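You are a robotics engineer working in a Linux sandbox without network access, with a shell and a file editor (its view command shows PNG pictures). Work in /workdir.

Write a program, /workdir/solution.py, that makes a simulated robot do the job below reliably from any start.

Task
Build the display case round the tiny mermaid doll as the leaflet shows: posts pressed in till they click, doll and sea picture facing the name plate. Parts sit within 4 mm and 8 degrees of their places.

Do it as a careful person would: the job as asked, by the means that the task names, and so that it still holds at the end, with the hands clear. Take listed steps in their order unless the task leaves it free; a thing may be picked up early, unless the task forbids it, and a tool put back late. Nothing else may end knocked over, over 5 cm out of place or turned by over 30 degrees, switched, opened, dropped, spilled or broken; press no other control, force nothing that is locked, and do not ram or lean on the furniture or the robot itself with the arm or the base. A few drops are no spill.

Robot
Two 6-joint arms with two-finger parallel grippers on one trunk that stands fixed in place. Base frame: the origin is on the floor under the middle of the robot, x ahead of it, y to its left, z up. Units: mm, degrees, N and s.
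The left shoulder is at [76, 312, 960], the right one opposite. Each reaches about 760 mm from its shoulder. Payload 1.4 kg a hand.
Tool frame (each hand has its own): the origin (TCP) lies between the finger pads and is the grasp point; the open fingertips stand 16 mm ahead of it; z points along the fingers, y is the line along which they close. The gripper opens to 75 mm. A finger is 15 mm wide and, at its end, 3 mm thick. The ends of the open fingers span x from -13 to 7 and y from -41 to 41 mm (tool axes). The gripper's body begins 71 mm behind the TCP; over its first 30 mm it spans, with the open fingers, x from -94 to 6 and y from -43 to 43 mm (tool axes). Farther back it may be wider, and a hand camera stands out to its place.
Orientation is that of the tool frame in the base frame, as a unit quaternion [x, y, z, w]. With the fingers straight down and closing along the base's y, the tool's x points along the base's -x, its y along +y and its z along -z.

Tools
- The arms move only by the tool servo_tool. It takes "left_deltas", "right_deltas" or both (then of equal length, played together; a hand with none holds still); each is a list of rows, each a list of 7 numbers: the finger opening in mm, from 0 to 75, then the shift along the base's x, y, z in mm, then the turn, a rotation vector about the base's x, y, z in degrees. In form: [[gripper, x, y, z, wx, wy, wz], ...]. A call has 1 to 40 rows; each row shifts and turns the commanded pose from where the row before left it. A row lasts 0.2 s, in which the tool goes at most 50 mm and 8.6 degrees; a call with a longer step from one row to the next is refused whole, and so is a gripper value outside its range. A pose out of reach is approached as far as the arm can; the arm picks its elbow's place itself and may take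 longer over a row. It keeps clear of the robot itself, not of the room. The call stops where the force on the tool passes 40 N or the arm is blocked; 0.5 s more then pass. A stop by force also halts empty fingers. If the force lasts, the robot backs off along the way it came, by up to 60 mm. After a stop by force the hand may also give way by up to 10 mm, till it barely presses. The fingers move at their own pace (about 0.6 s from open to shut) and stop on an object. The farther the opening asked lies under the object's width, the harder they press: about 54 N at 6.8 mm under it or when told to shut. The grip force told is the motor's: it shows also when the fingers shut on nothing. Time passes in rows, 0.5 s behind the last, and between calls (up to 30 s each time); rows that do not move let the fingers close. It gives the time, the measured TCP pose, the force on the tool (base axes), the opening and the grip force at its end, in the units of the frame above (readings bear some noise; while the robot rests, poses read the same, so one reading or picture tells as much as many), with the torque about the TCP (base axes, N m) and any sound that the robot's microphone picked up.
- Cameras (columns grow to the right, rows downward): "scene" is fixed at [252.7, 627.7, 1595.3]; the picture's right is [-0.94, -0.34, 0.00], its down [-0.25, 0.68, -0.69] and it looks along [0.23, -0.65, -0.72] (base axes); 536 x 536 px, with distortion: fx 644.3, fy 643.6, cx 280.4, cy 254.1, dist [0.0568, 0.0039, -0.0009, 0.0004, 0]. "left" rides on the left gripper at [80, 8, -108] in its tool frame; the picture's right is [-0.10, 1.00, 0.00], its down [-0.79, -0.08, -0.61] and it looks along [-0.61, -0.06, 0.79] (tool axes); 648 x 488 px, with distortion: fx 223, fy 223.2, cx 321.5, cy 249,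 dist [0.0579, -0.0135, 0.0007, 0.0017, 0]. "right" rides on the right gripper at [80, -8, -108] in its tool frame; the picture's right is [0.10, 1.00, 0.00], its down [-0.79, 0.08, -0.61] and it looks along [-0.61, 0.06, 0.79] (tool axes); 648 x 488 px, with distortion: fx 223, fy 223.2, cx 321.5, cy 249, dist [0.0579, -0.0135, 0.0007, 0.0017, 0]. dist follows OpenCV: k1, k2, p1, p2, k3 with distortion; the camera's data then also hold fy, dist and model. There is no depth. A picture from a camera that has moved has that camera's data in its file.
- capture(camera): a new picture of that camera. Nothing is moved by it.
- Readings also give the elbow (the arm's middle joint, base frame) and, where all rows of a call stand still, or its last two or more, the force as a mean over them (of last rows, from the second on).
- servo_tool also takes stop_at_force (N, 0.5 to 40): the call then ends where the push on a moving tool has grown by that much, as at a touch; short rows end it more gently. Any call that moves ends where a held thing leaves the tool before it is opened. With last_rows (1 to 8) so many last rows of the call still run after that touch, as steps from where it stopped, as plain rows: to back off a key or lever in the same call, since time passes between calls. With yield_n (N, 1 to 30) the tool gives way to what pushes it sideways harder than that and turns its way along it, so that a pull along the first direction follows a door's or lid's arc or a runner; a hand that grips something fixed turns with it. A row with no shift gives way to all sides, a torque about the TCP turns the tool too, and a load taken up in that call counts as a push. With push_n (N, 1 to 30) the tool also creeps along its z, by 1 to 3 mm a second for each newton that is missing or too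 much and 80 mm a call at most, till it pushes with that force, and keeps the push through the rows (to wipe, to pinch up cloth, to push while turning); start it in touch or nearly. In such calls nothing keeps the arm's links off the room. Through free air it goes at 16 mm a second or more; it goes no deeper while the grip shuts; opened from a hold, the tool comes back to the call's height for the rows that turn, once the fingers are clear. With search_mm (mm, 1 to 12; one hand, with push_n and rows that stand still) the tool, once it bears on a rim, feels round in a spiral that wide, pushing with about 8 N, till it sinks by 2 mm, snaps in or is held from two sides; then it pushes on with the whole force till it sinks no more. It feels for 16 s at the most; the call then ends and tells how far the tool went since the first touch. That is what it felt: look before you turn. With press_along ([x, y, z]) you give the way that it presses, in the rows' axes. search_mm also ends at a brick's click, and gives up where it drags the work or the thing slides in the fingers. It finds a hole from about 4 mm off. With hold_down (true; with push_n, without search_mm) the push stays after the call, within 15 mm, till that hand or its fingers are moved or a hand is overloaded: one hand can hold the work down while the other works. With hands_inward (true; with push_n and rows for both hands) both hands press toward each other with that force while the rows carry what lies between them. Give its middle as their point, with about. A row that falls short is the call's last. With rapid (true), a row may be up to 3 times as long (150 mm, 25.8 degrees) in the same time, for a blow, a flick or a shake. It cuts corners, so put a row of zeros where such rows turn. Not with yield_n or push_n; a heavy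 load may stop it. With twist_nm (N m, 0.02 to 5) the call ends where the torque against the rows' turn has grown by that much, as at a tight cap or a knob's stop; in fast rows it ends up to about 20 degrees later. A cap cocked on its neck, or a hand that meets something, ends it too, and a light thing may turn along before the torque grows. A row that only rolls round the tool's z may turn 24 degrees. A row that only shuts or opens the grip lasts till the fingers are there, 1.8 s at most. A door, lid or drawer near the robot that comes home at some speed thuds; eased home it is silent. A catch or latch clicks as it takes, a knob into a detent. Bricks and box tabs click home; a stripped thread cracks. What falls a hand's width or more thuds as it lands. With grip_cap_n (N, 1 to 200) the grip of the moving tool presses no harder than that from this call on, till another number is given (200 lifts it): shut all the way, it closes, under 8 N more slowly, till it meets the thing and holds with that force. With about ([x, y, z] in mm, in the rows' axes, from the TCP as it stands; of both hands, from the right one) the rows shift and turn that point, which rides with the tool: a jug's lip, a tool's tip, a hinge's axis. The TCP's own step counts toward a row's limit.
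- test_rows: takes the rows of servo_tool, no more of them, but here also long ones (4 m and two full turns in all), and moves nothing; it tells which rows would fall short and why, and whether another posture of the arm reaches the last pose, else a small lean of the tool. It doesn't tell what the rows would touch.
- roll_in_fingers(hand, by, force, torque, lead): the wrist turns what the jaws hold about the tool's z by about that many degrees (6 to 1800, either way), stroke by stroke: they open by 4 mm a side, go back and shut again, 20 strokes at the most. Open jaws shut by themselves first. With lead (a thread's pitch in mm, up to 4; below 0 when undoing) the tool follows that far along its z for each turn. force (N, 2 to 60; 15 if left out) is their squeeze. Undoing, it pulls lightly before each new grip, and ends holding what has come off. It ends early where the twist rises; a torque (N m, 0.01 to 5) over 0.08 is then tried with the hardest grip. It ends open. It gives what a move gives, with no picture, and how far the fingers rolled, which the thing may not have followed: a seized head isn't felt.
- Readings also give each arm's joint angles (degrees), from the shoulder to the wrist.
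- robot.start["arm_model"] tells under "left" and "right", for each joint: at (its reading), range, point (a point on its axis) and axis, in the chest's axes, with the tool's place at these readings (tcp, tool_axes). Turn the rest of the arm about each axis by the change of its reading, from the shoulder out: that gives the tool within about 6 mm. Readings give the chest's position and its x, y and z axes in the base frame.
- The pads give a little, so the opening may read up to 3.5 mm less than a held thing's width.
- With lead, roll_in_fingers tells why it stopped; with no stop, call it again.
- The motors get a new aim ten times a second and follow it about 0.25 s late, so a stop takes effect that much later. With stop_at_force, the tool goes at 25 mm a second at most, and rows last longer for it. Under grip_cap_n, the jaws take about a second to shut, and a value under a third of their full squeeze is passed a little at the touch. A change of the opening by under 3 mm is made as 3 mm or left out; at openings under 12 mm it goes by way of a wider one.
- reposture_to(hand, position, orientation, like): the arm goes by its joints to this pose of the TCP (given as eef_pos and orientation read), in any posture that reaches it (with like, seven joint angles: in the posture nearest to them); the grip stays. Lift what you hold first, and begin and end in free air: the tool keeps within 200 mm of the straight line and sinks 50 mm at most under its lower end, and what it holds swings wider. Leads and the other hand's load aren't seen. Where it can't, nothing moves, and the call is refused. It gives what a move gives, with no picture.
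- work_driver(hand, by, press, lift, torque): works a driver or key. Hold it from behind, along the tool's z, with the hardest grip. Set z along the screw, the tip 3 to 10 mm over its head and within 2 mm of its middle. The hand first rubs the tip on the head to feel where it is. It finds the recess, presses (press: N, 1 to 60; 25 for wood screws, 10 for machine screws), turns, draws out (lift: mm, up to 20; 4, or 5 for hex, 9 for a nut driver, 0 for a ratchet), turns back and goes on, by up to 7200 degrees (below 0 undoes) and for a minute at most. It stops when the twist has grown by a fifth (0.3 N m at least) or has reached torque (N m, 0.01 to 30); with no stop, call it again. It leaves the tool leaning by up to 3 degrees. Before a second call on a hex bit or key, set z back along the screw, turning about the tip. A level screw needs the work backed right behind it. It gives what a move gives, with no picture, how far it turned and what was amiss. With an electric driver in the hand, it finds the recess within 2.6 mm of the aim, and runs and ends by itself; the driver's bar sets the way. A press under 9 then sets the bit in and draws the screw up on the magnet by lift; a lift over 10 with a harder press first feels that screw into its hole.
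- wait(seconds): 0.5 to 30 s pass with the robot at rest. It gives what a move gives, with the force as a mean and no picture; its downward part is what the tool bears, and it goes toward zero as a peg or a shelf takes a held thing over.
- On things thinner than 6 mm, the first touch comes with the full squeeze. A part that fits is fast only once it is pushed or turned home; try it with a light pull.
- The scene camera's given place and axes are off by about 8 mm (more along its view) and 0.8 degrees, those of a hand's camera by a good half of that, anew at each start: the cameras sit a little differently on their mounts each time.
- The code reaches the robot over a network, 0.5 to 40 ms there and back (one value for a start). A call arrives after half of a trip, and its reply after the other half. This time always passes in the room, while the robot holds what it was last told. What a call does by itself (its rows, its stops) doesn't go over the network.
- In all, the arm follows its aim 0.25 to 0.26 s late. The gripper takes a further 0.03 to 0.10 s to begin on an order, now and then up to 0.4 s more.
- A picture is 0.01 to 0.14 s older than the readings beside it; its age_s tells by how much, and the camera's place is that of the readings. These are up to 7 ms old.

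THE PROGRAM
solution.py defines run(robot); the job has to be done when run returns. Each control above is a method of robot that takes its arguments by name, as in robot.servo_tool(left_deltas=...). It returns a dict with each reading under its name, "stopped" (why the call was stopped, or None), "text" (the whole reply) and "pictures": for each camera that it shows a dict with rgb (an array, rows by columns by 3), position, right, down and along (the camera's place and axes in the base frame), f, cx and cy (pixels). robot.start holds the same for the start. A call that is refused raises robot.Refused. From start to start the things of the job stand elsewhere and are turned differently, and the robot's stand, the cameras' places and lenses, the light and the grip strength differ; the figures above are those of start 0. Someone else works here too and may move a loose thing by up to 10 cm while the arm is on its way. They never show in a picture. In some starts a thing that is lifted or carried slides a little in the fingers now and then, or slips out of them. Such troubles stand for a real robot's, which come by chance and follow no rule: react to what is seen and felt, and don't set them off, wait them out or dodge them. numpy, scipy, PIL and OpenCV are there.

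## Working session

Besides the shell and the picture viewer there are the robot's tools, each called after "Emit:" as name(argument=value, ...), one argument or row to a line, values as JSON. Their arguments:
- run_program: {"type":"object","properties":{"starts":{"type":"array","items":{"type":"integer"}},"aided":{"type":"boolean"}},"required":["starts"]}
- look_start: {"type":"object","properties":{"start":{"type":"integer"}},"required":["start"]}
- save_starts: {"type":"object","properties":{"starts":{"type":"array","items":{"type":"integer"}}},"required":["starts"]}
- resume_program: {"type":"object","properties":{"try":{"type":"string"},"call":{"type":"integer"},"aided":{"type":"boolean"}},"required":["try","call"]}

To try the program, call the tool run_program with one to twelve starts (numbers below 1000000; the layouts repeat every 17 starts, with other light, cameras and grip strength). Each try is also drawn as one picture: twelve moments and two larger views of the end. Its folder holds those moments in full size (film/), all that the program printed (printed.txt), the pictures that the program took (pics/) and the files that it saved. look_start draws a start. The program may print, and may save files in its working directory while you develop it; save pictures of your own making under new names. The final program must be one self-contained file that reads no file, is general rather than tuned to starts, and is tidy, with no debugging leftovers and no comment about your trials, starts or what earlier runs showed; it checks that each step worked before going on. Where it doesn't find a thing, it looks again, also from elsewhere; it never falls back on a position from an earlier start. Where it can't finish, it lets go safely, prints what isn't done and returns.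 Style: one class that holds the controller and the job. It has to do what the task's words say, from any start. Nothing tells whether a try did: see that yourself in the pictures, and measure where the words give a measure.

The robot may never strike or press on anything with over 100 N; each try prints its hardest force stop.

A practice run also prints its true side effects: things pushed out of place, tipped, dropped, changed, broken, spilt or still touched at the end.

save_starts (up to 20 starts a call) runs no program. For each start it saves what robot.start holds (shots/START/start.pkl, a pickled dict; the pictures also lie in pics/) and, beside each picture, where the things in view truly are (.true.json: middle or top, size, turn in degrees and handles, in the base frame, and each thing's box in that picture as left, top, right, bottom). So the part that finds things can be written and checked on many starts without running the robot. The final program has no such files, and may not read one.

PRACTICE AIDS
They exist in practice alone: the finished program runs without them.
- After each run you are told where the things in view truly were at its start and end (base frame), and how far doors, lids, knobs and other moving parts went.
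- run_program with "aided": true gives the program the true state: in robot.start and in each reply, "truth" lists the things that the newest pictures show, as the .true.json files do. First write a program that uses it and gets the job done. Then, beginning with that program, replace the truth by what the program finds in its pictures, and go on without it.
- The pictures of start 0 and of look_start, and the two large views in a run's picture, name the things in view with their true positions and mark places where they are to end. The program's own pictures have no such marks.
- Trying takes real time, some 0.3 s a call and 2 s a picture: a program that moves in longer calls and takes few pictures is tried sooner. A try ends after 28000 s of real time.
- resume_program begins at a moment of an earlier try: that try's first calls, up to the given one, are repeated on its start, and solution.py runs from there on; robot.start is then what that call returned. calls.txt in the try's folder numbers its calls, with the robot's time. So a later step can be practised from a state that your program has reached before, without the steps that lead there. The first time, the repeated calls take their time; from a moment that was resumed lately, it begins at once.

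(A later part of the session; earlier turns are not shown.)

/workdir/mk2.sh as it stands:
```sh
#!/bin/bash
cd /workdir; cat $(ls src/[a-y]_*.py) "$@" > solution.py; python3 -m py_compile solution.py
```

```bash
cd /workdir && cat src/b_track.py src/c_move.py
```

```text
class CaseBuilder:
    """The controller and the job."""

    def __init__(self, robot):
        self.robot = robot
        self.reading = robot.start
        self.cov = np.zeros((0, 0))
        self.clicked = False
        self.random = np.random.default_rng(1)
        self.arms = [self.new_arm("left", -1), self.new_arm("right", 1)]
        self.kit = {name: self.new_thing(name, name) for name in KIT}
        for name, kind, holder, pose, play in HELD:
            self.kit[name] = self.put(self.new_thing(name, kind), self.kit[holder], pose, play)
        self.plinth = self.kit["plinth"]

    # ------------------------------------------------------------ what is known

    def new_slot(self, spread):
        """Makes room in the filter for quantities with the given uncertainties."""
        slot = np.arange(len(spread)) + len(self.cov)
        self.cov = np.pad(self.cov, (0, len(spread)))
        self.cov[slot, slot] = np.square(spread)
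        return slot

    def new_arm(self, name, side):
        arm = Record(name=name, side=side, slot=self.new_slot(ARM_SPREAD), errors=np.zeros(len(ARM_SPREAD)),
                     opening=75.0, held=None, is_arm=True, missing=False, calibrated=False)
        arm.errors[SAG] = USUAL_SAG
        self.read_arm(arm)
        arm.aim = arm.home = arm.told
        arm.mount = inv(arm.told) @ picture(self.reading["pictures"][name]).told
        return arm

    def read_arm(self, arm):
        arm.joints = np.delete(self.reading[arm.name + "_joint angles"], 2)
        arm.loads = bending(arm.side, arm.joints)
        arm.told = frame(Rotation.from_quat(self.reading[arm.name + "_orientation"]).as_matrix(),
                         self.reading[arm.name + "_eef_pos"])
        arm.width = self.reading[arm.name + "_opening"]
        arm.force = np.array(self.reading[arm.name + "_force"])

    def other(self, arm):
        return self.arms[arm is self.arms[0]]

    def new_thing(self, name, kind):
        return Record(name=name, kind=kind, shape=SHAPES[kind], slot=self.new_slot(np.zeros(6)), parent=None, pose=np.eye(4),
                      is_arm=False, missing=True, built=False, home=None, shown=0, matched=0, front_known=kind not in FRONTS)

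    def put(self, thing, parent, pose, spread, about=np.eye(4)):
        """Notes that a thing is at a pose in its parent (None: the room), forgetting where it was before."""
        thing.parent, thing.pose, thing.missing = parent, pose, False
        self.cov[thing.slot] = self.cov[:, thing.slot] = 0
        self.loosen(thing, spread, about)
        return thing

    def root(self, thing):
        """What stands on the table, or the arm, that carries a thing."""
        return thing if thing.is_arm or thing.parent is None else self.root(thing.parent)

    def contents(self, holder):
        return [thing for thing in self.kit.values() if thing.parent is holder]

    def known(self):
        return [thing for thing in self.kit.values() if not self.root(thing).missing]

    def loosen(self, thing, spread, about=np.eye(4)):
        """Allows for the thing's having moved by so much along and round the axes of a frame given in its own."""
        ways = np.array([untwist(about @ twist(0.01 * unit) @ inv(about)) for unit in np.eye(6)]).T / 0.01
        self.cov[np.ix_(thing.slot, thing.slot)] += ways @ np.diag(np.square(spread) + 1e-6) @ ways.T

    def posture(self, arm, errors=None):
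        """The arm's true joint angles."""
        errors = arm.errors if errors is None else errors
        return arm.joints + errors[OFFSET] + arm.loads @ errors[SAG] + errors[PLAY]

    def where(self, item, change=None):
        """The true pose of a thing or of an arm's tool, optionally after a change of the filter's state."""
        if item is None:
            return np.eye(4)
        if item.is_arm:
            errors = item.errors if change is None else item.errors + change[item.slot]
            return shift(z=errors[RISE]) @ chain(item.side, self.posture(item, errors))[0]
        pose = self.where(item.parent, change) @ item.pose
        return pose if change is None else pose @ twist(change[item.slot])

    def lens(self, arm, change=None):
        """The camera's true pose in the tool frame."""
        return arm.mount @ twist((arm.errors if change is None else arm.errors + change[arm.slot])[MOUNT])

    def camera(self, arm, change=None):
        return self.where(arm, change) @ self.lens(arm, change)

    def slots(self, item):
        if item is None:
            return []
        return list(item.slot) + ([] if item.is_arm else self.slots(item.parent))

    def sensitivity(self, pose_of, slots):
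        """How a pose, in its own axes, changes with the filter's state."""
        back, result = inv(pose_of(None)), np.zeros((6, len(self.cov)))
        for slot in set(slots):
            change = np.zeros(len(self.cov))
            change[slot] = 0.01
            result[:, slot] = untwist(back @ pose_of(change)) / 0.01
        return result

    def accept(self, change, cov):
        self.cov = (cov + cov.T) / 2
        for arm in self.arms:
            arm.errors = arm.errors + change[arm.slot]
        for thing in self.kit.values():
            thing.pose = thing.pose @ twist(change[thing.slot])

    # ------------------------------------------------------------ tracking

    def snap(self, arm):
        """A picture from a hand's camera, with that hand masked."""
        pic = picture(self.robot.capture(camera=arm.name)["pictures"][arm.name])
        pic.arm, pic.joints, pic.loads = arm, arm.joints, arm.loads
        arm.view = Record(**{**vars(pic), "rgb": None, "soft": None, "maps": None})
        self.mask_hand(pic)
        return pic

    def mask_hand(self, pic):
        back = inv(self.lens(pic.arm))
        body = [(x, y, z) for x in (-94, 12) for y in (-62, 0, 62) for z in (-66, -110)]
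        finger = np.r_[FINGER, [[7, 30, -70], [-90, 30, -70], [-90, 0, -70], [7, 0, -70]]]
        pic.masked[:] = 0
        for points in [body] + [(finger + [0, pic.arm.width / 2, 0]) * [1, way, 1] for way in (-1, 1)]:
            blot(pic.masked, pic, carry(back, points))
        pic.masked[int(project(pic, carry(back, (12, 0, -90)))[1]):] = 1
        pic.masked[:] = cv2.dilate(pic.masked, np.ones((7, 7), np.uint8))

    def hand_boxes(self, arm):
        """Boxes in the tool frame that enclose fingers, body, wrist and camera."""
        boxes = [((-96, -48, -105), (10, 48, -68)), ((-90, -40, -290), (0, 40, -100)), ((0, -22, -135), (98, 22, -92))]
        for back, thick, low, high in ((-15, 6, 2, 17), (-33, 10, -16, 2), (-58, 19, -40, -16), (-88, 30, -70, -40)):
            near, far = arm.width / 2, arm.width / 2 + thick
            boxes += [((back, near, low), (8, far, high)), ((back, -far, low), (8, -near, high))]
        return [(np.array(low, float), np.array(high, float)) for low, high in boxes]

    def unhidden(self, pic, camera, points, poses, own=None):
        """Which points of the room the camera has in plain view."""
        seen = in_view(pic, carry(inv(camera), points))
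        screens = [(poses[t.name], t.shape.boxes, -0.4 if t is own else 0.2 if own and (t is own.parent or t.parent is own) else 1.0)
                   for t in self.known() if not (t.shape.clear or (t is own and t.shape.lumps))]
        screens.append((poses["other hand"], self.hand_boxes(self.other(pic.arm)), 2.0))
        for pose, boxes, pad in screens:
            back = inv(pose)
            seen[seen] = ~behind(carry(back, camera[:3, 3]), carry(back, points[seen]), boxes, pad)
        return seen

    def poses(self, pic, change=None):
        poses = {thing.name: self.where(thing, change) for thing in self.known()}
        poses["other hand"] = self.where(self.other(pic.arm), change)
        return poses

    def seen_edges(self, pic, camera, thing, poses):
        edges, eye = thing.shape.edges, carry(inv(poses[thing.name]), camera[:3, 3])
        sight = eye - edges[:, :3]
        facing = np.maximum((sight * edges[:, 6:9]).sum(1), (sight * edges[:, 9:12]).sum(1)) > 0.03 * norm(sight)
        edges = edges[facing & (norm(sight) < 650)]
        if thing.shape.lumps:
            edges = outline(thing.shape.lumps, eye, edges)
        return edges[self.unhidden(pic, camera, carry(poses[thing.name], edges[:, :3]), poses, thing)]

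    def fit(self, targets, reaches, start=None):
        """Fits the state to edges. Each target has pic, pose_of(change) in camera axes, slots and edges_of(change).

        Gives the change of state and the new covariance, and notes in each target how many edge points
        should show (count) and what share of them were found in their place (share).
        """
        size = len(self.cov)
        change, cov = np.zeros(size) if start is None else start, self.cov
        for target in targets:
            target.ways = self.sensitivity(target.pose_of, target.slots)
        for reach in reaches:
            for target in targets:
                pose, edges = target.pose_of(change), target.edges_of(change)
                pixels, across, along, dark = edge_pixels(target.pic, pose, edges)
                target.miss, target.trust = find_edges(target.pic, pixels, across, along, dark, reach)
                moved = [project(target.pic, carry(pose @ twist(0.01 * unit), edges[:, :3])) for unit in np.eye(6)]
                target.slope = np.stack([((m - pixels) * across).sum(1) / 0.01 for m in moved], 1)
                target.miss = target.miss + target.slope @ (target.ways @ change)
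            for scale in np.array([1, 0.6, 0.4, 0.4]) * reach:
                info, pull = np.zeros((size, size)), np.zeros(size)
                for target in targets:
                    left = target.miss - target.slope @ (target.ways @ change)
                    weighted = target.slope.T * (target.trust / (1 + (left / scale) ** 2) ** 2)
                    info += target.ways.T @ (weighted @ target.slope) @ target.ways
                    pull += target.ways.T @ (weighted @ target.miss)
                cov = np.linalg.solve(np.eye(size) + self.cov @ info, self.cov)
                change = cov @ pull
        for target in targets:
            left = target.miss - target.slope @ (target.ways @ change)
            target.count = len(left)
            target.share = ((np.abs(left) < 0.8) * np.minimum(2 * target.trust, 1)).sum() / max(len(left), 1)
        return change, cov

    def target(self, pic, thing):
        return Record(pic=pic, thing=thing, slots=self.slots(thing) + self.slots(pic.arm),
                      pose_of=lambda change: inv(self.camera(pic.arm, change)) @ self.where(thing, change),
                      edges_of=lambda change: self.seen_edges(pic, self.camera(pic.arm, change), thing, self.poses(pic, change)))

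    def calibrate_camera(self, pic):
        """Finds where the camera sits from the outline of its own fingers."""
        arm, edges = pic.arm, finger_shape(pic.arm.width).edges
        pic.masked[:] = 0
        steps = grid(span(13, 1), span(13, 1), span(16, 2))
        best = steps[edge_score(pic, twists(np.c_[-steps, 0 * steps]) @ inv(arm.mount), edges[::2]).argmax()]
        if not arm.errors[MOUNT].any():
            arm.errors[MOUNT][:3] = best
        target = Record(pic=pic, slots=list(arm.slot[MOUNT]), edges_of=lambda change: edges,
                        pose_of=lambda change: inv(self.lens(arm, change)))
        result = self.fit([target], (3, 2, 1.5))
        if target.share > 0.6:
            self.accept(*result)
        self.mask_hand(pic)
        return target.share > 0.6

    def track(self, pics, reaches=(5, 3, 2, 1.5), start=None, things=None):
        """Updates the state from pictures, and notes in each thing how many edge points showed and how many matched."""
        targets = [self.target(pic, thing) for pic in pics for thing in things or self.known()]
        targets = [target for target in targets if len(target.edges_of(start)) >= 12]
        result = self.fit(targets, reaches, start)
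        good = [target for target in targets if target.share > 0.4]
        for thing in things or self.kit.values():
            thing.shown = sum(target.count for target in targets if target.thing is thing)
            thing.matched = sum(target.count * target.share for target in targets if target.thing is thing)
        self.accept(*(result if len(good) == len(targets) else self.fit(good, reaches, start)))

    def match(self, thing, unseen=0.0):
        """What share of a thing's edges, and of those of its contents, lay in their places at the last look."""
        family = [thing] + self.contents(thing)
        shown = sum(member.shown for member in family)
        return sum(member.matched for member in family) / shown if shown >= 25 else unseen


    # ------------------------------------------------------------ moving

    def command(self, arm, aims):
        """Moves one arm's commanded pose through the aims, a row for each. Gives why it ended early, or None."""
        poses = [arm.aim] + aims
        rows = [[float(arm.opening), *map(float, gap(a, b))] for a, b in zip(poses, aims)]
        self.reading = self.robot.servo_tool(**{arm.name + "_deltas": rows})
        self.clicked |= bool(re.search("heard.*(snap|click)", self.reading["text"]))
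        for each in self.arms:
            before = each.joints
            self.read_arm(each)
            kept = np.exp(-np.abs(each.joints - before) / 0.3 - 0.1 * (each is arm))
            slot = each.slot[PLAY]
            each.errors[PLAY] *= kept
            self.cov[slot] *= kept[:, None]
            self.cov[:, slot] *= kept
            self.cov[slot, slot] += (1 - kept ** 2) * PLAY_SPREAD ** 2
        arm.aim = arm.told if self.reading["stopped"] else aims[-1]
        short = re.search(r"\(row (\d+):.*short by ([\d.]+) mm and ([\d.]+) degrees", self.reading["text"])
        if short and not self.reading["stopped"]:
            back = gap(poses[int(short[1])], poses[int(short[1]) - 1])
            share = (float(short[2]) + float(short[3])) / (norm(back[:3]) + norm(back[3:]) + 1e-6)
            arm.aim = stepped(poses[int(short[1])], back * min(share, 1))
        return self.reading["stopped"] or short and short[0]

    def play(self, arm, readings, rest=1):
        """Leads the motors' aim through joint readings and then rests for some rows. Gives why it ended early, or None."""
        aims = [arm.aim]
        for joints in readings:
            last = aims[-1]
            step = gap(last, chain(arm.side, np.clip(joints, JOINT_LOW + 1, JOINT_HIGH - 1))[0])
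            count = int(max(norm(step[:3]) / 48, norm(step[3:]) / 8.4)) + 1
            aims += [stepped(last, step * k / count) for k in range(1, count + 1)]
        aims = aims[1:] + aims[-1:] * rest
        return next(filter(None, (self.command(arm, aims[k:k + 40]) for k in range(0, len(aims), 40))), None)

    def reach(self, arm, pose):
        """The true joint angles that put the tool at a pose."""
        return solve(arm.side, shift(z=-arm.errors[RISE]) @ pose)

    def readings_at(self, arm, posture):
        return posture - arm.errors[OFFSET] - bending(arm.side, posture) @ arm.errors[SAG]

    def lead(self, arm):
        """How far the motors aim ahead of the joints."""
        return solve(arm.side, arm.aim) - arm.joints + DROOP

    def follow(self, arm, postures, rest=2):
        """Goes through postures, aiming ahead of each by the friction of the joints that move."""
        lead, aims, last = np.clip(self.lead(arm), -FRICTION, FRICTION), [], arm.joints
        for posture in postures:
            joints = self.readings_at(arm, posture)
            share = np.clip(np.abs(joints - last) / 0.3, 0, 1)
            lead = lead + share * (0.9 * FRICTION * np.sign(joints - last) - lead)
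            aims.append(joints + lead - DROOP)
            last = joints
        return self.play(arm, aims, rest)

    def line(self, arm, start, end, pace):
        """Postures along a straight line of poses, so many mm apart at most, the start left out."""
        step = gap(start, end)
        count = int(max(norm(step[:3]), 4 * norm(step[3:])) / pace) + 1
        return np.array([self.reach(arm, stepped(start, step * k / count)) for k in range(1, count + 1)])

    def glide(self, arm, pose, pace=15.0):
        return self.follow(arm, self.line(arm, self.where(arm), pose, pace))

    def settle(self, arm, pose, point=(0, 0, 0), within=(1, 1, 1), tries=8):
        """Nudges the joints through their friction till a point of the tool frame is where the pose has it.

        Gives how far it is off in the end, as a multiple of what is allowed.
        """
        within = np.r_[within, 0.8, 0.8, 0.8]
        spot = shift(*point)
        for _ in range(tries):
            miss = gap(self.where(arm) @ spot, pose @ spot) / within
            if np.abs(miss).max() < 1:
                break
            ways = jacobian(arm.side, arm.joints, spot) / within[:, None]
            step = np.linalg.solve(ways.T @ ways + 0.6 * np.eye(6), ways.T @ miss)
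            lead, way = self.lead(arm), np.sign(step) * (np.abs(step) > 0.06)
            lead = np.where(way == 0, lead, way * np.maximum(way * lead, 0.65 * FRICTION))
            self.play(arm, [arm.joints + 0.85 * step + lead - DROOP])
        return np.abs(gap(self.where(arm) @ spot, pose @ spot) / within).max()

    def press(self, arm, pose, force):
        """Pushes straight down at a pose. Each motor aims ahead by its share of the load, so the soft wrist keeps its line."""
        posture = self.reach(arm, pose)
        ways = jacobian(arm.side, posture)
        sinking = np.clip(np.linalg.solve(ways, np.r_[-UP, 0, 0, 0]) / 0.05, -1, 1)
        lead = -force * np.degrees(ways[2]) / 1000 / STIFFNESS + 0.6 * FRICTION * sinking * (force > 0)
        return self.play(arm, np.linspace(solve(arm.side, arm.aim), self.readings_at(arm, posture) + lead - DROOP, 3)[1:])

    def set_fingers(self, arm, opening):
        arm.opening = opening
        self.play(arm, [])
```

```bash
cd /workdir && cat src/d_plan.py src/e_find.py
```

```text
    # ------------------------------------------------------------ keeping clear

    def body(self, arm, postures, opening, load=None):
        """Middles and radii of balls that fill an arm in each posture, with a load (its shape and pose in the tool)."""
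        poses, places = chain(arm.side, np.array(postures))
        balls = hand_balls(opening)
        if load:
            balls = np.r_[balls, np.c_[carry(load[1], load[0].balls[:, :3]), load[0].balls[:, 3]]]
        links = np.concatenate([np.linspace(a, b, 5) for a, b in zip(places[:2], places[1:])]).transpose(1, 0, 2)
        return (np.concatenate([links, carry_by_each(poses, balls[:, :3])], 1) + arm.errors[RISE] * UP,
                np.r_[[46] * links.shape[1], balls[:, 3]])

    def load(self, arm):
        return arm.held and (arm.held.shape, arm.held.pose)

    def surroundings(self, arm, skip=(), with_arm=True):
        """What an arm has to keep clear of: the things that stand about but those to skip, the leaflet and the other arm."""
        things = [thing for thing in self.known() if not self.root(thing).is_arm]
        boxes = [(inv(self.where(thing)), *box) for thing in things if thing.name not in skip for box in thing.shape.boxes]
        spots = np.array([self.where(thing)[:3, 3] for thing in things]).reshape(-1, 3)
        if self.plinth.front_known:
            back = inv(self.where(self.plinth))
            foot = max(carry(back, spots)[:, 1].max(initial=0) + 100, 290)
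            boxes.append((back, np.array([-500, foot, 0]), np.array([500, foot + 300, 280])))
        other = self.other(arm)
        return Record(boxes=boxes, spots=spots[:, :2], floor=TABLE + 140 * any(thing.missing for thing in self.kit.values()),
                      arms=[self.body(other, [self.posture(other)], other.width, self.load(other))] * with_arm)

    def clearance(self, arm, postures, around, opening=None, load=None):
        """For each posture, the least distance to the surroundings. Away from the kit, unknown things may stand."""
        middles, radii = self.body(arm, postures, max(arm.width, arm.opening) if opening is None else opening, load)
        away = np.min(norm(middles[:, 9:, None, :2] - around.spots), -1, initial=1000)
        least = (middles[:, 9:, 2] - radii[9:] - np.maximum(TABLE + np.clip(away - 150, 0, 110), around.floor)).min(1)
        for back, low, high in around.boxes:
            least = np.minimum(least, (box_distance(carry(back, middles[:, 7:]), low, high) - radii[7:]).min(1))
        for others, other_radii in around.arms:
            others, other_radii = others[:, other_radii > 3].reshape(-1, 3), np.tile(other_radii[other_radii > 3], len(others))
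            apart = cdist(middles.reshape(-1, 3), others) - other_radii
            least = np.minimum(least, (apart.min(1).reshape(len(middles), -1) - radii).min(1) - 45)
        return least

    def route(self, arm, end):
        """Postures that lead clear of everything to the given one, or None. Two random trees grow till they meet."""
        around, load, start = self.surroundings(arm), self.load(arm), self.posture(arm)
        ends = np.array([start, end])
        at_ends = self.clearance(arm, ends, around, load=load)

        def upright(postures):
            return (chain(arm.side, postures)[0] @ load[1])[:, 2, 2].min() if load else 1

        def free(a, b, margin):
            postures = between(a, b, 14)
            need = np.minimum(margin, (at_ends - 2 + 0.1 * norm((postures[:, None] - ends) * LEVER)).min(1))
            return upright(postures) > min(0.85, upright(ends) - 0.1) and (self.clearance(arm, postures, around, load=load) > need).all()

        low = np.maximum(ends.min(0) - 35, JOINT_LOW + [6, 6, 12, 6, 6, 6] + arm.errors[OFFSET])
        high = np.minimum(ends.max(0) + 35, JOINT_HIGH - 6 + arm.errors[OFFSET])
        trees, corners = ([[start]], [[end]]), None
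        for turn in range(1500):
            margin = 22 - turn / 120
            own, others = trees[turn % 2], trees[1 - turn % 2]
            nearest = lambda tree, posture: min(tree, key=lambda branch: norm((branch[-1] - posture) * LEVER))
            branch = own[0]
            if turn:
                wish = self.random.uniform(low, high)
                branch = nearest(own, wish)
                step = between(branch[-1], wish, self.random.uniform(50, 200))[0]
                if not free(branch[-1], step, margin):
                    continue
                branch = branch + [step]
                own.append(branch)
            rest = nearest(others, branch[-1])
            if free(branch[-1], rest[-1], margin):
                corners = (branch + rest[::-1])[::1 - 2 * (turn % 2)]
                break
        if corners is None:
            return None
        path = np.vstack([start] + [between(a, b, 7) for a, b in zip(corners, corners[1:])])
        for _ in range(40 * (len(corners) > 2)):
            i, j = sorted(self.random.integers(-4, len(path) + 4, 2).clip(0, len(path) - 1))
            if j > i + 3 and free(path[i], path[j], margin):
                path = np.vstack([path[:i + 1], between(path[i], path[j], 7), path[j + 1:]])
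        time = np.cumsum(1 / np.clip(self.clearance(arm, path, around, load=load) / 7, 2, 6))
        return path[np.searchsorted(time, np.linspace(0, time[-1], int(time[-1]) + 2)[1:] - 1e-9)]

    def travel(self, arm, pose):
        """Takes the tool to a pose by a clear way, slowly where it is tight. Tells whether it got there."""
        other = self.other(arm)
        for mover, goal in ((arm, pose), (other, other.home), (arm, pose)):
            if mover is arm or not mover.held:
                path = self.route(mover, self.reach(mover, goal))
                if path is not None and not self.follow(mover, path) and mover is arm:
                    return True
                if arm.held and not self.holds(arm):
                    break
        return False

    def room(self, arm, poses):
        """Degrees left to the joints' limits, at the worst of the poses."""
        return min(joint_room(self.reach(arm, pose) - arm.errors[OFFSET]) for pose in poses)

    def viewpoint(self, arm, points, poses, avoid, facing=None, own=None, rises=(20, 35, 50, 65), afresh=False):
        """How good the best look at points in the room is, and the tool's pose for it (None if there is none).

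        It keeps clear of the bodies to avoid; facing is a level direction along which the look is best.
        """
        middle, options = points.mean(0), []
        for bearing, rise, distance, aside in grid(np.arange(0, 360, 15), rises, (190, 240, 300, 400), (-25, 0, 25)):
            pose = hand_pose((0, 0, 0), bearing + aside, 72 - rise)
            sight = carry(spin(z=bearing) @ spin(y=rise), (1, 0, 0))
            pose[:3, 3] = middle - distance * sight - (pose @ arm.mount)[:3, 3]
            worth = (1 if facing is None else 0.15 + abs(sight @ facing)) / (distance + abs(aside))
            options.append((worth * (self.random.uniform(0.6, 1) if afresh else 1), pose))
        if not afresh:
            sight = middle - self.camera(arm)[:3, 3]
            worth = (1 if facing is None else 0.15 + abs(sight @ facing) / norm(sight)) / max(norm(sight), 190)
            options.append((1.3 * worth, self.where(arm)))
        around, best = self.surroundings(arm, with_arm=False), (0, None)
        around.arms = avoid
        for worth, pose in sorted(options, key=lambda option: -option[0]):
            if worth < best[0]:
                break
            if self.room(arm, [pose]) > 8 and self.clearance(arm, [self.reach(arm, pose)], around, 75)[0] > 22:
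                seen = self.unhidden(arm.view, pose @ self.lens(arm), points, poses, own).mean()
                best = max(best, (worth * (0.02 + 0.98 * seen ** 2), pose), key=lambda option: option[0])
        return best

    def choose(self, things, base, place, sliding=False):
        """The best way to take one of the things to a place in the base's axes: thing, arm, grip and goal; or None."""
        options = []
        for thing, arm in product(things, self.arms):
            how, start = HANDLING[thing.kind], self.where(thing)
            for grip, depth, liking in how.grips:
                rise = depth + 26
                at_start = self.room(arm, [start @ grip, shift(z=rise) @ start @ grip])
                for turn in ((0,) if sliding else how.turns) * bool(at_start > 3):
                    goal, heights = place @ spin(z=turn), (0, rise if sliding else max(rise, how.entry + 14))
                    at_goal = self.room(arm, [self.where(base) @ goal @ shift(z=z) @ grip for z in heights])
                    if at_goal > 3:
                        options.append(Record(thing=thing, arm=arm, grip=grip, rise=rise, base=base, goal=goal, how=how,
                                              entry=how.entry, rooms=(at_start, at_goal),
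                                              worth=liking - 40 / at_start - 60 / at_goal - sliding * (45 - depth) / 6))
        best = None
        for plan in sorted(options, key=lambda plan: -plan.worth):
            if best and plan.worth < best.worth:
                break
            ends = [self.where(plan.thing)] + [self.goal(plan)] * (not sliding)
            postures = [self.reach(plan.arm, shift(z=z) @ end @ plan.grip) for end in ends for z in (0, 15, plan.rise)]
            around = self.surroundings(plan.arm, [plan.thing.name], with_arm=False)
            plan.clear = self.clearance(plan.arm, postures, around, plan.how.opening).min()
            if sliding:
                around = self.surroundings(plan.arm, [t.name for t in self.contents(plan.thing.parent)], with_arm=False)
                postures = self.line(plan.arm, ends[0] @ plan.grip, self.goal(plan) @ plan.grip, 15)
                plan.clear = min(plan.clear, self.clearance(plan.arm, postures, around, plan.how.opening).min())
            plan.worth -= 60 / np.clip(plan.clear, 1, 15) - 4
            if plan.clear > 3 and (not best or plan.worth > best.worth):
                best = plan
        return best

    # ------------------------------------------------------------ finding things

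    def search(self, album, thing, near=None, radius=0.0):
        """The likeliest pose of a thing on the table, anywhere or near a pose, and its best colour score in any one picture."""
        family = [(part, part.pose) for part in self.contents(thing)] + [(thing, np.eye(4))]
        groups = [probes(group.colour, carry(pose, group.points), group.normals @ pose[:3, :3].T)
                  for member, pose in family for group in PROBES[member.kind]]
        edges = np.vstack([edges_in(pose, member.shape.edges[::2 if member is thing else 5]) for member, pose in family])
        views = [(pic, inv(self.camera(Record(**{**vars(pic.arm), "joints": pic.joints, "loads": pic.loads})))) for pic in album]
        for pic, view in views:
            pic.claimed[:] = 0
            for other in self.known():
                for low, high in other.shape.boxes * (other.kind in ("plinth", "lid", "post") and self.root(other) is not thing):
                    blot(pic.claimed, pic, carry(view @ self.where(other), grid(*zip(low - 2, high + 2))))

        def colours(poses):
            return np.array([colour_score(pic, view @ poses, groups) for pic, view in views])

        def outlines(poses):
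            return (colours(poses) ** 2 * [edge_score(pic, view @ poses, edges) for pic, view in views]).sum(0)

        about = shift(*groups[0].points[0])
        if near is None:
            spots = grid(np.arange(120, 820, 4), span(760, 4), (TABLE + about[2, 3],))
        else:
            spots = grid(span(radius + norm(about[:2, 3]), 3), span(radius + norm(about[:2, 3]), 3), (about[2, 3],)) + near[:3, 3]
        chance = sum(in_view(pic, carry(view, spots)) * likeness(pic, groups[0].colour, carry(view, spots)) for pic, view in views)
        chance = (chance / (chance.max() + 1e-9)) ** 4 + 1e-9
        count = int(np.clip(200 * chance.sum(), 2000, 15000))
        poses = hinge(2, self.random.uniform(0, 360, count))
        poses[:, :3, 3] = spots[self.random.choice(len(spots), count, p=chance / chance.sum())]
        poses = hunt(lambda poses: (colours(poses) ** 2).sum(0), poses @ inv(about), about, (5, 5, 0, 0, 0, 12), self.random, (1, 0.6, 0.4))
        if not thing.shape.lumps:
            poses = hunt(outlines, poses, about, (3, 3, 0, 0, 0, 5), self.random)
        turns = {"plinth": (0, 90, 180, 270), "lid": (0, 90, 180, 270)}.get(thing.kind, (0,))
        if thing.kind == "plinth" and self.contents(thing):
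            turns = (0,)
        best = min((poses[0] @ spin(z=turn) for turn in turns), key=lambda pose: abs(heading(inv(thing.pose) @ pose)))
        return best, colours(best[None]).max()

    def stand(self, thing, pose, spread=1.0):
        """Notes that a thing stands on the table, about at a pose."""
        self.put(thing, None, pose, np.multiply((4, 4, 0, 0, 0, 12 if thing.shape.lumps else 3), spread))

    def try_out(self, thing, pose, pics, spread=1.0):
        """Takes a thing to stand at a pose, if its edges bear that out in the pictures."""
        before = (self.cov, [(arm, arm.errors) for arm in self.arms], [(t, t.pose, t.missing) for t in self.kit.values()])
        self.cov = self.cov.copy()
        self.stand(thing, pose, spread)
        self.track(pics, (7, 5, 3, 2, 1.5), things=[thing] + self.contents(thing))
        if self.match(thing) > 0.55:
            thing.home = thing.pose if thing.home is None else thing.home
            return True
        self.cov = before[0]
        for arm, errors in before[1]:
            arm.errors = errors
        for other, pose, missing in before[2]:
            other.pose, other.missing = pose, missing
        return False

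    def glance(self, arm):
        """Takes a picture and learns from it. The plinth, being easiest to find, first tells how the arm differs from its readings."""
        pic, plinth = self.snap(arm), self.plinth
        if plinth.missing:
            pose, score = self.search([pic], plinth)
            arm.calibrated |= score > 0.55 and self.try_out(plinth, pose, [pic], 8)
        else:
            self.track([pic])
            if self.match(plinth, arm.calibrated) < 0.55:
                pose, score = self.search([pic], plinth, self.where(plinth), 90)
                if score > 0.55 and not arm.calibrated:
                    target = self.target(pic, plinth)
                    ways, step = self.sensitivity(target.pose_of, target.slots), untwist(inv(plinth.pose) @ pose)
                    self.track([pic], (7, 5, 3, 2, 1.5), self.cov @ ways.T @ np.linalg.solve(ways @ self.cov @ ways.T + np.eye(6), step))
            arm.calibrated |= self.match(plinth) > 0.55
        self.find_fronts(pic)
        return pic

    def find_fronts(self, pic):
        """Tells, if the picture shows it, which side of the plinth has the name plate and which of the backdrop the picture."""
        for thing in self.known():
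            if not thing.front_known and self.match(thing) > 0.55:
                turns, groups = FRONTS[thing.kind]
                scores = colour_score(pic, inv(self.camera(pic.arm)) @ self.where(thing) @ hinge(2, np.array(turns)), groups)
                if scores.max() > 0.6 and np.sort(scores)[-2] < 0.52:
                    self.put(thing, thing.parent, thing.pose @ spin(z=turns[scores.argmax()]), PANE_PLAY if thing.parent else (1, 1, 0, 0, 0, 0.5))
                    thing.front_known = True

    def close_look(self, thing):
        """Takes a free hand to where it sees a thing well. Gives that arm, or None."""
        low, high = np.min([box[0] for box in thing.shape.boxes], 0), np.max([box[1] for box in thing.shape.boxes], 0)
        points = carry(self.where(thing), grid(*zip(low, high + 60 * UP * bool(self.contents(thing)))))
        options = []
        for arm in self.arms:
            if arm.calibrated and not arm.held:
                poses = {**self.poses(arm.view), **{t.name: shift() for t in [thing] + self.contents(thing)}}
                avoid = self.surroundings(arm).arms
                options.append((*self.viewpoint(arm, points, poses, avoid, rises=(25, 35, 50), afresh=True), arm))
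        _, pose, arm = max(options, key=lambda option: option[0], default=(0, None, None))
        return arm if pose is not None and self.travel(arm, pose) else None

    def find(self, thing, album):
        """Seeks a missing thing in the album's pictures, and makes sure of it from close by."""
        pose, score = self.search(album, thing)
        if score > 0.42:
            self.stand(thing, pose)
            arm = self.close_look(thing)
            thing.missing = True
            if arm:
                album.append(self.glance(arm))
                pose, score = self.search(album[-1:] if thing.shape.lumps else album, thing, pose, 35)
                if score > 0.48 and self.try_out(thing, pose, album[-1:]):
                    self.find_fronts(album[-1])

    def survey(self):
        """Looks from one place after another till it knows where all of the kit is and which way it faces."""
        album = [self.snap(arm) for arm in self.arms if arm.calibrated]
        for count, (side, place, azimuth, lean) in enumerate(OUTLOOKS * 2):
            arm = self.arms[side > 0]
            if not arm.held and self.travel(arm, hand_pose(place + self.random.normal(0, 15, 3) * (count >= len(OUTLOOKS)), azimuth, lean)):
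                album.append(self.glance(arm))
            usable = [pic for pic in album if pic.arm.calibrated][-7:]
            for thing in self.kit.values():
                if thing.missing and len(usable) >= 4:
                    self.find(thing, usable)
            if all(thing.front_known and not thing.missing for thing in self.kit.values()):
                return
        raise RuntimeError("I can't make out the " + ", ".join(t.name for t in self.kit.values() if t.missing or not t.front_known))

    def look(self, *arms):
        """Looks with the given hands' cameras, or with both. Gives the pictures."""
        for arm in self.arms:
            if arm.held:
                self.loosen(arm.held, (0.4, 0.1, 0.4, 0.15, 0.4, 0.15), inv(arm.held.pose))
        pics = [self.snap(arm) for arm in arms or self.arms]
        self.track(pics)
        return pics

    def all_in_place(self, needed):
        """Looks whether the things stand where they were, and finds those that don't. Tells whether the needed one did."""
        pics, needed = self.look(), self.root(needed)
        was = self.where(needed)
        for thing in self.known():
            of_use = thing.kind not in ("rack", "block") or self.contents(thing)
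            if thing.parent is None and of_use and self.match(thing, thing is not needed) < 0.5:
                pose, score = self.search(pics, thing, thing.pose, 125)
                if not (score > 0.5 and self.try_out(thing, pose, pics)) and thing is needed:
                    thing.missing = True
        if needed.missing:
            self.survey()
            return False
        return np.abs(gap(was, self.where(needed))).max() < 8
```

```bash
cd /workdir && cat src/f_job.py src/dev_base.py
```

```text
    # ------------------------------------------------------------ handling one part

    def holds(self, arm):
        least, most = HANDLING[arm.held.kind].widths
        return least < arm.width < most

    def jostle(self, thing, by=1.5):
        """Allows for a touch having pushed a thing, or what it stands in, along the table."""
        if thing:
            self.loosen(self.root(thing), (by, by, 0, 0, 0, by * 0.6))

    def goal(self, plan, height=0.0):
        """The pose of the part so high over its place."""
        return self.where(plan.base) @ plan.goal @ shift(z=height)

    def over(self, plan, height):
        """The pose of the tool that has the held part so high over its place."""
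        return self.goal(plan, height) @ inv(plan.thing.pose)

    def astray(self, plan):
        """Shift and turn of the part from its place."""
        return untwist(inv(self.goal(plan)) @ self.where(plan.thing))

    def highest(self, arm, pose, least, most):
        """The greatest height over a pose, within bounds, that the arm reaches with ease."""
        return next((z for z in np.arange(most, least, -10) if self.room(arm, [shift(z=z) @ pose]) > 9), least)

    def post_watcher(self, plan):
        """Takes the other hand out of the way, to where it sees the part go into its place."""
        arm, thing, watcher = plan.arm, plan.thing, self.other(plan.arm)
        start, hover = self.where(thing), self.goal(plan, plan.entry + 4)
        stops = [shift(z=z) @ end @ plan.grip for end in (start, self.goal(plan)) for z in (0, 70, 140)]
        postures = [self.reach(arm, stop) for stop in stops if self.room(arm, [stop]) > 0] + [self.posture(arm)]
        avoid = [self.body(arm, postures, plan.how.opening, (thing.shape, inv(plan.grip)))]
        poses = {**self.poses(watcher.view), thing.name: hover, "other hand": hover @ plan.grip}
        low, high = thing.shape.boxes[0]
        points = carry(hover, grid(*zip(low[:2], high[:2]), (-1,)))
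        facing = hover[:3, 1] if thing.kind in ("pane", "backdrop") else (hover @ plan.grip)[:3, 1]
        watcher.opening = 75
        pose = self.viewpoint(watcher, points, poses, avoid, facing, thing)[1]
        if pose is None or norm(gap(pose, self.where(watcher))) > 1:
            self.travel(watcher, watcher.home if pose is None else pose)

    def draw_up(self, plan):
        """Opens the fingers and raises the hand clear of the part."""
        arm = plan.arm
        self.set_fingers(arm, plan.how.opening)
        self.glide(arm, shift(z=self.highest(arm, self.where(arm), plan.rise, plan.rise + 20)) @ self.where(arm), 10)

    def pick(self, plan):
        """Grips the part where it stands. Tells whether it is between the fingers; if not, the hand is clear of it."""
        arm, thing = plan.arm, plan.thing
        over = lambda height: shift(z=height) @ self.where(thing) @ plan.grip
        rise = self.highest(arm, over(0), plan.rise, plan.rise + 20)
        arm.opening = plan.how.opening
        if not (self.travel(arm, over(rise)) and self.all_in_place(thing)):
            return False
        self.settle(arm, over(rise), within=(2.5, 2.5, 6), tries=4)
        if not self.glide(arm, over(0), 10):
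            self.look(arm)
            if self.match(thing, 1) > 0.35 and self.settle(arm, over(0), within=(1.3, 1.3, 2), tries=5) < 3:
                self.set_fingers(arm, 0)
                self.jostle(thing, 1)
                self.loosen(thing, (0.4, 0.4, 0.2, 0.7, 0.7, 1.5))
                self.look()
                if plan.how.widths[0] < arm.width < plan.how.widths[1]:
                    return True
        self.draw_up(plan)
        self.jostle(thing, 3)
        return False

    def lift(self, plan):
        """Draws the gripped part straight up. Tells whether it came along."""
        arm, thing = plan.arm, plan.thing
        plan.origin = Record(**{**vars(plan), "base": thing.parent, "goal": thing.pose, "entry": 15})
        pose, clear = inv(self.where(arm)) @ self.where(thing), TABLE + CASE_TOP + 25 - self.where(thing)[2, 3]
        arm.held = self.put(thing, arm, pose, (1.2, 0.5, 1.2, 0.7, 1.5, 0.7), inv(pose))
        start = self.where(arm)
        top = shift(z=self.highest(arm, start, plan.rise, max(clear, plan.rise + 20))) @ start
        self.follow(arm, np.r_[self.line(arm, start, shift(z=24) @ start, 6), self.line(arm, shift(z=24) @ start, top, 18)])
        self.jostle(plan.origin.base)
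        self.look()
        return self.holds(arm)

    def align(self, plan, aside):
        """Brings the held part's foot just over its place, or a little aside from it, by sight."""
        arm, thing = plan.arm, plan.thing
        for _ in range(4):
            self.settle(arm, shift(*aside) @ self.over(plan, plan.entry + 5), thing.pose[:3, 3], (0.6, 0.6, 2.5), tries=6)
            self.look()
            miss = gap(shift(*aside) @ self.goal(plan), self.where(thing))
            if norm(miss[:2]) < 0.9 and norm(miss[3:]) < 1.3:
                break

    def lower(self, plan, height, pace=4.0, aside=(0, 0)):
        """Lowers the held part toward a height over its place. Gives the height that it got to."""
        self.glide(plan.arm, shift(*aside) @ self.over(plan, height), pace)
        self.jostle(plan.base, 0.7)
        return self.astray(plan)[2]

    def seat_post(self, plan, aside):
        """Sets the tenon in its hole and presses, ever harder while it sinks, till it clicks."""
        arm, line = plan.arm, shift(*aside) @ self.over(plan, 0)
        self.clicked = False
        self.lower(plan, TENON - 1, aside=aside)
        for force in (3, 6, 9, 12, 15, 18, 21, 24):
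            height = self.astray(plan)[2]
            if self.clicked or (force > 9 and height > TENON - 5) or norm(gap(line, self.where(arm))[:2]) > 6:
                break
            if self.press(arm, shift(z=max(height - 1, 0)) @ line, force):
                break
        self.press(arm, self.where(arm), 0)
        return self.clicked

    def seat_pane(self, plan, aside):
        """Starts the pane in its grooves and slides it down."""
        for height in (plan.entry - 10, 80, 50, 20, -2):
            got = self.lower(plan, height, *((4, aside) if height > 100 else (6,)))
            self.look()
            if got > height + 5:
                return False
        return True

    def set_down(self, plan, aside):
        """Lowers the part till it rests in its place."""
        self.lower(plan, -2, 3, aside)
        self.look()
        return self.astray(plan)[2] < 1.8

    def place(self, plan, seat):
        """Takes the held part over its place and seats it, in several tries. Tells whether it sits."""
        arm = plan.arm
        for attempt in range(8):
            if norm(self.astray(plan)[:2]) > 12:
                self.travel(arm, self.over(plan, self.highest(arm, self.over(plan, 0), plan.entry + 14, plan.entry + 34)))
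            if not self.holds(arm):
                break
            if not self.all_in_place(plan.base or self.plinth) or norm(self.astray(plan)[:2]) > 12:
                continue
            aside = self.random.uniform(-1, 1, 2) * np.clip(0.3 * (attempt - 1), 0, 1.2)
            self.glide(arm, self.over(plan, plan.entry + 6), 7)
            self.align(plan, aside)
            if self.holds(arm) and seat(plan, aside):
                return True
            self.glide(arm, shift(z=plan.entry + 10 - self.astray(plan)[2]) @ self.where(arm), 6)
        return False

    def release(self, plan):
        """Lets go of the part where it is. Tells whether it is then seen in its place."""
        arm, thing = plan.arm, plan.thing
        arm.held = None
        self.put(thing, plan.base, plan.goal, (1, 1, 1.5, 1, 1, 3 if thing.shape.lumps else 1.5))
        self.jostle(plan.base)
        self.draw_up(plan)
        self.look()
        miss = self.astray(plan)
        return self.match(thing) > 0.4 and norm(miss[:3]) < 2.8 and norm(miss[3:]) < 5

    def bring(self, plan):
        """Takes a part from where it is to its place. Tells whether it is there."""
        seat = {"post": self.seat_post, "pane": self.seat_pane, "backdrop": self.seat_pane}.get(plan.thing.kind, self.set_down)
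        self.post_watcher(plan)
        if not self.pick(plan):
            return False
        if self.lift(plan) and self.place(plan, seat):
            return self.release(plan)
        if not self.holds(plan.arm):
            raise RuntimeError(f"the {plan.thing.kind} slipped out of the fingers")
        self.place(plan.origin, self.set_down)
        self.release(plan.origin)
        return False

    # ------------------------------------------------------------ the rack, where its far end is out of reach

    def slide_rack(self, pose):
        """Slides the rack to a pose by its first pane. Tells whether it got there."""
        rack = self.kit["rack"]
        handle = self.contents(rack)[0]
        plan = self.choose([handle], None, pose @ handle.pose, sliding=True)
        if not plan:
            return False
        arm = plan.arm
        self.post_watcher(Record(**{**vars(plan), "entry": 20}))
        if not self.pick(plan):
            return False
        for _ in range(8):
            way, before = pose[:3, 3] - rack.pose[:3, 3], self.where(arm)
            if norm(way) < 5:
                break
            self.glide(arm, shift(*way * min(1, 25 / norm(way))) @ self.where(handle) @ plan.grip, 4)
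            self.stand(rack, shift(*(self.where(arm) - before)[:2, 3]) @ rack.pose)
            self.loosen(handle, PANE_PLAY)
            self.track([self.snap(each) for each in self.arms], (10, 7, 5, 3, 2, 1.5))
        self.press(arm, self.where(arm), 0)
        self.draw_up(plan)
        self.jostle(rack)
        self.loosen(handle, PANE_PLAY)
        self.look()
        return norm(pose[:3, 3] - rack.pose[:3, 3]) < 10

    def arrange_rack(self, things, place):
        """Draws the rack nearer if that brings the things within easy reach, and puts it back before its last pane goes."""
        rack = self.kit["rack"]
        present, last = rack.pose, len(self.contents(rack)) == 1
        toward, options = -self.where(self.plinth)[:3, 1], []
        drawn = (present - rack.home)[:3, 3] @ toward
        others = np.vstack([carry(self.where(t), t.shape.balls[:, :3]) for t in self.known() if self.root(t) is not rack])
        for distance in ((0, 15, 30) if last else drawn + np.arange(0, 121, 15)):
            rack.pose = shift(*toward * (distance - drawn)) @ present
            blocked = box_distance(carry(inv(rack.pose), others), *rack.shape.boxes[0]).min() < 15
            if distance > drawn + 1 and (blocked or carry(inv(self.where(self.plinth)), rack.pose[:3, 3])[1] < -30):
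                break
            plan = self.choose(things, self.plinth, place)
            if plan:
                options.append((plan.worth - 3 * (abs(distance - drawn) > 10) - distance / 25, rack.pose))
                if plan.worth > -8:
                    break
        rack.pose = present
        pose = max(options, key=lambda option: option[0], default=(0, present))[1]
        if norm(pose[:3, 3] - present[:3, 3]) > 10:
            self.slide_rack(pose)

    # ------------------------------------------------------------ the job

    def do_step(self, name, kind, place):
        """Brings a part of the kind to its place on the plinth. The rack's first pane, its handle, is kept till last."""
        for _ in range(6):
            things = [thing for thing in self.kit.values() if thing.kind == kind and not thing.built]
            things = [thing for thing in things if thing.parent is self.plinth] or things[kind == "pane" and len(things) > 1:]
            if things[0].parent is self.kit["rack"]:
                self.arrange_rack(things, place)
            plan = self.choose(things, self.plinth, place)
            if not plan:
                raise RuntimeError(f"I find no way to bring the {name} to its place")
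            if self.bring(plan):
                plan.thing.built = True
                return
        raise RuntimeError(f"the {name} won't go into its place")

    def run(self):
        steps = list(STEPS)
        try:
            for arm in self.arms:
                self.calibrate_camera(self.snap(arm))
            self.survey()
            while steps:
                self.do_step(*steps[0])
                steps.pop(0)
            print("The display case is built.")
        except (RuntimeError, self.robot.Refused) as trouble:
            print(f"Stopped: {trouble}. Not done: {', '.join(name for name, _, _ in steps)}.")
        for arm in self.arms:
            arm.opening = 75
            self.travel(arm, arm.home)

import pickle, os, sys, time, traceback
np.set_printoptions(precision=2, suppress=True, linewidth=200)
LOG = open('log.txt', 'w')
def say(*a): print(*a, file=LOG, flush=True)
class Spy:
    def __init__(s, robot): s.r = robot; s.start = robot.start; s.truth = robot.start.get('truth')
    def __getattr__(s, n): return getattr(s.r, n)
    def capture(s, **k):
        r = s.r.capture(**k); s.truth = r.get('truth'); return r
TN = {'plinth': 'case plinth', 'lid': 'case lid', 'doll': 'tiny mermaid doll', 'block': 'post block', 'rack': 'slotted block', 'post': 'grooved post', 'pane': 'clear pane', 'backdrop': 'sea backdrop'}
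MID = {'plinth': 11, 'lid': 19.5, 'doll': 48.5, 'block': 9, 'rack': 10, 'post': 63, 'pane': 56.5, 'backdrop': 56.5}
class Dev(CaseBuilder):
    shots = 0; base = 0; seen = None
    def __init__(s, robot): super().__init__(Spy(robot))
    def state(s): return {k: v for k, v in s.__dict__.items() if k not in ('robot', 'reading')}
    def snap(s, arm):
        pic = super().snap(arm); s.shots += 1; pic.n = s.shots; pic.call = s.robot._n + s.base; pic.truth = s.robot.truth
        st = s.state(); sh = [(t, t.shape) for t in s.kit.values()]
        for t, _ in sh: t.shape = None
        pickle.dump((st, {k: v for k, v in pic.__dict__.items() if k not in ('soft', 'maps', 'claimed')}), open(f'shot{pic.n:03d}.pkl', 'wb'))
        for t, x in sh: t.shape = x
        s.seen = s.seen or {}
        for t in pic.truth or []:
            if t['name'] in [TN[k] for k in KIT] + ['sea backdrop']:
                o = s.seen.get(t['name'])
                if o and norm(np.subtract(o['centre'], t['centre'])) > 6 and not any(a.held and TN[a.held.kind] == t['name'] for a in s.arms): say('TRUE MOVE', t['name'], o['centre'], o['yaw'], '->', t['centre'], t['yaw'], t['tilt'])
                s.seen[t['name']] = t
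        return pic
    def errors(s, pics):
        out = []; T = [t for p in pics for t in p.truth or []]
        if not T or s.plinth.missing or 'case plinth' not in s.seen: return ''
        tp = s.seen['case plinth']; TP = shift(*tp['centre'][:2], TABLE) @ spin(z=tp['yaw'])
        B = min((s.where(s.plinth) @ spin(z=k) for k in (0, 90, 180, 270)), key=lambda P: abs(heading(inv(TP) @ P))); fix = TP @ inv(B)
        for t in s.known():
            c = [u for u in T if u['name'] == TN[t.kind]]
            if not c or (t.kind in ('post', 'pane') and not t.shown): continue
            P = fix @ s.where(t); m = carry(P, (0, 0, MID[t.kind])); u = min(c, key=lambda u: norm(m - u['centre'])); d = m - u['centre']
            dy = wrap(heading(P) - u['yaw'], {'doll': 360, 'backdrop': 360, 'rack': 180, 'block': 180, 'pane': 180}.get(t.kind, 90))
            if norm(d) > (4 if t.parent and t.parent.is_arm else 6) or (abs(dy) > 5 and u['tilt'] < 20): out.append(f"{t.name}{d.round()}y{dy:.0f}t{u['tilt']}")
        return ' OFF ' + ' '.join(out) if out else ''
    def track(s, pics, *a, **k):
        super().track(pics, *a, **k)
        say('  track', ','.join(f"{p.arm.name[0]}{p.n}" for p in pics), ' '.join(f"{t.name.replace(' ', '')}:{t.matched / t.shown:.2f}" for t in k.get('things') or s.kit.values() if t.shown) + s.errors(pics))
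    def command(s, arm, rows):
        r = super().command(arm, rows)
        extra = [l for l in s.reading['text'].split('\n') if not l.startswith(('left_', 'right_', 'time', 'chest', 'left joints', 'right joints', 'stops so far', 'truth'))]
        say(f"   #{s.robot._n + s.base} t={s.reading['time']} {arm.name[0]} n={len(rows)} p={s.where(arm)[:3,3].round(1)} lag={gap(arm.told, arm.aim).round(1)} F={arm.force} w={arm.width}")
        if extra or r: say('TEXT', *extra, r or '')
        return r
    def do_step(s, name, *a):
        s.checkpoint(name.replace(' ', '_')); say('=====', name, s.reading['time']); super().do_step(name, *a)
    def checkpoint(s, name):
        pickle.dump(s.state(), open(f'ck_{name}.pkl', 'wb')); say('CHECKPOINT', name, 'call', s.robot._n + s.base)
def resume(robot, path, call, cls=None):
    b = (cls or Dev).__new__(cls or Dev); b.__dict__.update(pickle.load(open('/workdir/runs/' + path, 'rb'))); b.robot = Spy(robot); b.reading = robot.start; b.base = call - 1
    for t in b.kit.values(): t.shape = SHAPES[t.kind]
    for a in b.arms:
        j = a.joints; b.read_arm(a); assert np.abs(j - a.joints).max() < 1, 'wrong resume point'
    return b
def gripinfo(g):
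    z = g[:3, 2]; az = np.degrees(np.arctan2(-g[0, 1], g[1, 1]))
    return f"az{az:.0f} ln{np.degrees(np.arctan2(z[0]*np.cos(np.radians(az))+z[1]*np.sin(np.radians(az)),-z[2])):.0f} x{g[0,3]:.0f} z{g[2,3]:.0f}"
def fmt(x):
    if isinstance(x, Record):
        if hasattr(x, 'grip'): return f"[{x.thing.name} {x.arm.name} {gripinfo(x.grip)} rooms {np.round(x.rooms)} clear {x.clear:.0f} worth {x.worth:.1f}]"
        return getattr(x, 'name', None) or f"pic{getattr(x, 'n', '')}"
    if isinstance(x, np.ndarray): return f'{x[:3, 3].round(1)}y{heading(x):.0f}' if x.shape == (4, 4) else str(x) if x.size < 8 else f'<{x.shape}>'
    if isinstance(x, (float, np.floating)): return f'{x:.2f}'
    if isinstance(x, (list, tuple)): return '(' + ','.join(map(fmt, x)) + ')' if len(x) < 9 else '<list>'
    if isinstance(x, dict): return '<dict>'
    return getattr(x, '__name__', None) or str(x)
def traced(name):
    f = getattr(CaseBuilder, name)
    def g(s, *a, **k):
        plan = a[0] if a and isinstance(a[0], Record) and hasattr(a[0], 'grip') else None
        t0 = time.process_time(); r = f(s, *a, **k)
        say(f'{name}({",".join(map(fmt, a[bool(plan):]))}) -> {fmt(r)} cpu{time.process_time() - t0:.0f}', 'astray ' + str(s.astray(plan).round(1)) if plan else '')
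        return r
    setattr(Dev, name, g)
for n in 'choose route viewpoint pick lift align lower seat_post seat_pane set_down place release bring slide_rack search try_out close_look all_in_place find_in_hand'.split():
    if hasattr(CaseBuilder, n): traced(n)
def run(robot):
    b = Dev(robot)
    try: b.run()
    except Exception: say('CRASH', traceback.format_exc()); raise
    say('END', b.reading['time'], sum(t.built for t in b.kit.values()))
```

```bash
cd /workdir && ./mk2.sh src/dev_base.py
```

```text
(no output)
```

Emit:
run_program(
  starts=[0],
  aided=true,
)

```text
start 0: the program ran to its end; ended at 915 s after 325 calls; force stops 0; side effects: none; picture: runs/018_start0/film.png
truly, at the start (base frame, mm): case plinth middle [434.0, 11.0, 741.0], turned -99.0 degrees; sea backdrop middle [563.0, 155.0, 791.0], turned -97.0 degrees; clear pane middle [518.0, 160.0, 791.0], turned -97.0 degrees; clear pane middle [474.0, 165.0, 791.0], turned -97.0 degrees; clear pane middle [429.0, 171.0, 791.0], turned -97.0 degrees; tiny mermaid doll middle [354.0, -130.0, 778.0], turned -67.0 degrees; case lid middle [612.0, -113.0, 749.0], turned -99.0 degrees; grooved post middle [452.0, -93.0, 800.0], turned -89.0 degrees; grooved post middle [508.0, -92.0, 800.0], turned -89.0 degrees; grooved post middle [453.0, -137.0, 800.0], turned -89.0 degrees; grooved post middle [509.0, -136.0, 800.0], turned -89.0 degrees; post block middle [480.0, -115.0, 739.0], turned -89.0 degrees; photo printer middle [579.0, 487.0, 783.0], turned -9.0 degrees; closed laptop middle [550.0, 393.0, 738.0], turned -9.0 degrees; slotted block middle [496.0, 163.0, 740.0], turned -97.0 degrees
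truly, at the end (base frame, mm): case plinth middle [434.0, 11.0, 741.0], turned -99.0 degrees; sea backdrop middle [484.0, 3.0, 808.0], turned -99.0 degrees; clear pane middle [486.0, 170.0, 791.0], turned -95.0 degrees; clear pane middle [441.0, 174.0, 791.0], turned -95.0 degrees; clear pane middle [392.0, 178.0, 791.0], turned -95.0 degrees; tiny mermaid doll middle [434.0, 11.0, 794.0], turned -98.0 degrees; case lid middle [612.0, -113.0, 749.0], turned -99.0 degrees; grooved post middle [491.0, 52.0, 804.0], turned -8.0 degrees; grooved post middle [508.0, -92.0, 800.0], turned -89.0 degrees; grooved post middle [475.0, -46.0, 804.0], turned -9.0 degrees; grooved post middle [402.0, 5.0, 761.0], turned 168.0 degrees; post block middle [480.0, -114.0, 739.0], turned -89.0 degrees; photo printer middle [579.0, 487.0, 783.0], turned -9.0 degrees; closed laptop middle [550.0, 393.0, 738.0], turned -9.0 degrees; slotted block middle [464.0, 172.0, 740.0], turned -95.0 degrees
Stopped: I can't make out the plinth. Not done: left front post, right front post, left pane, right pane, front pane, lid.
```

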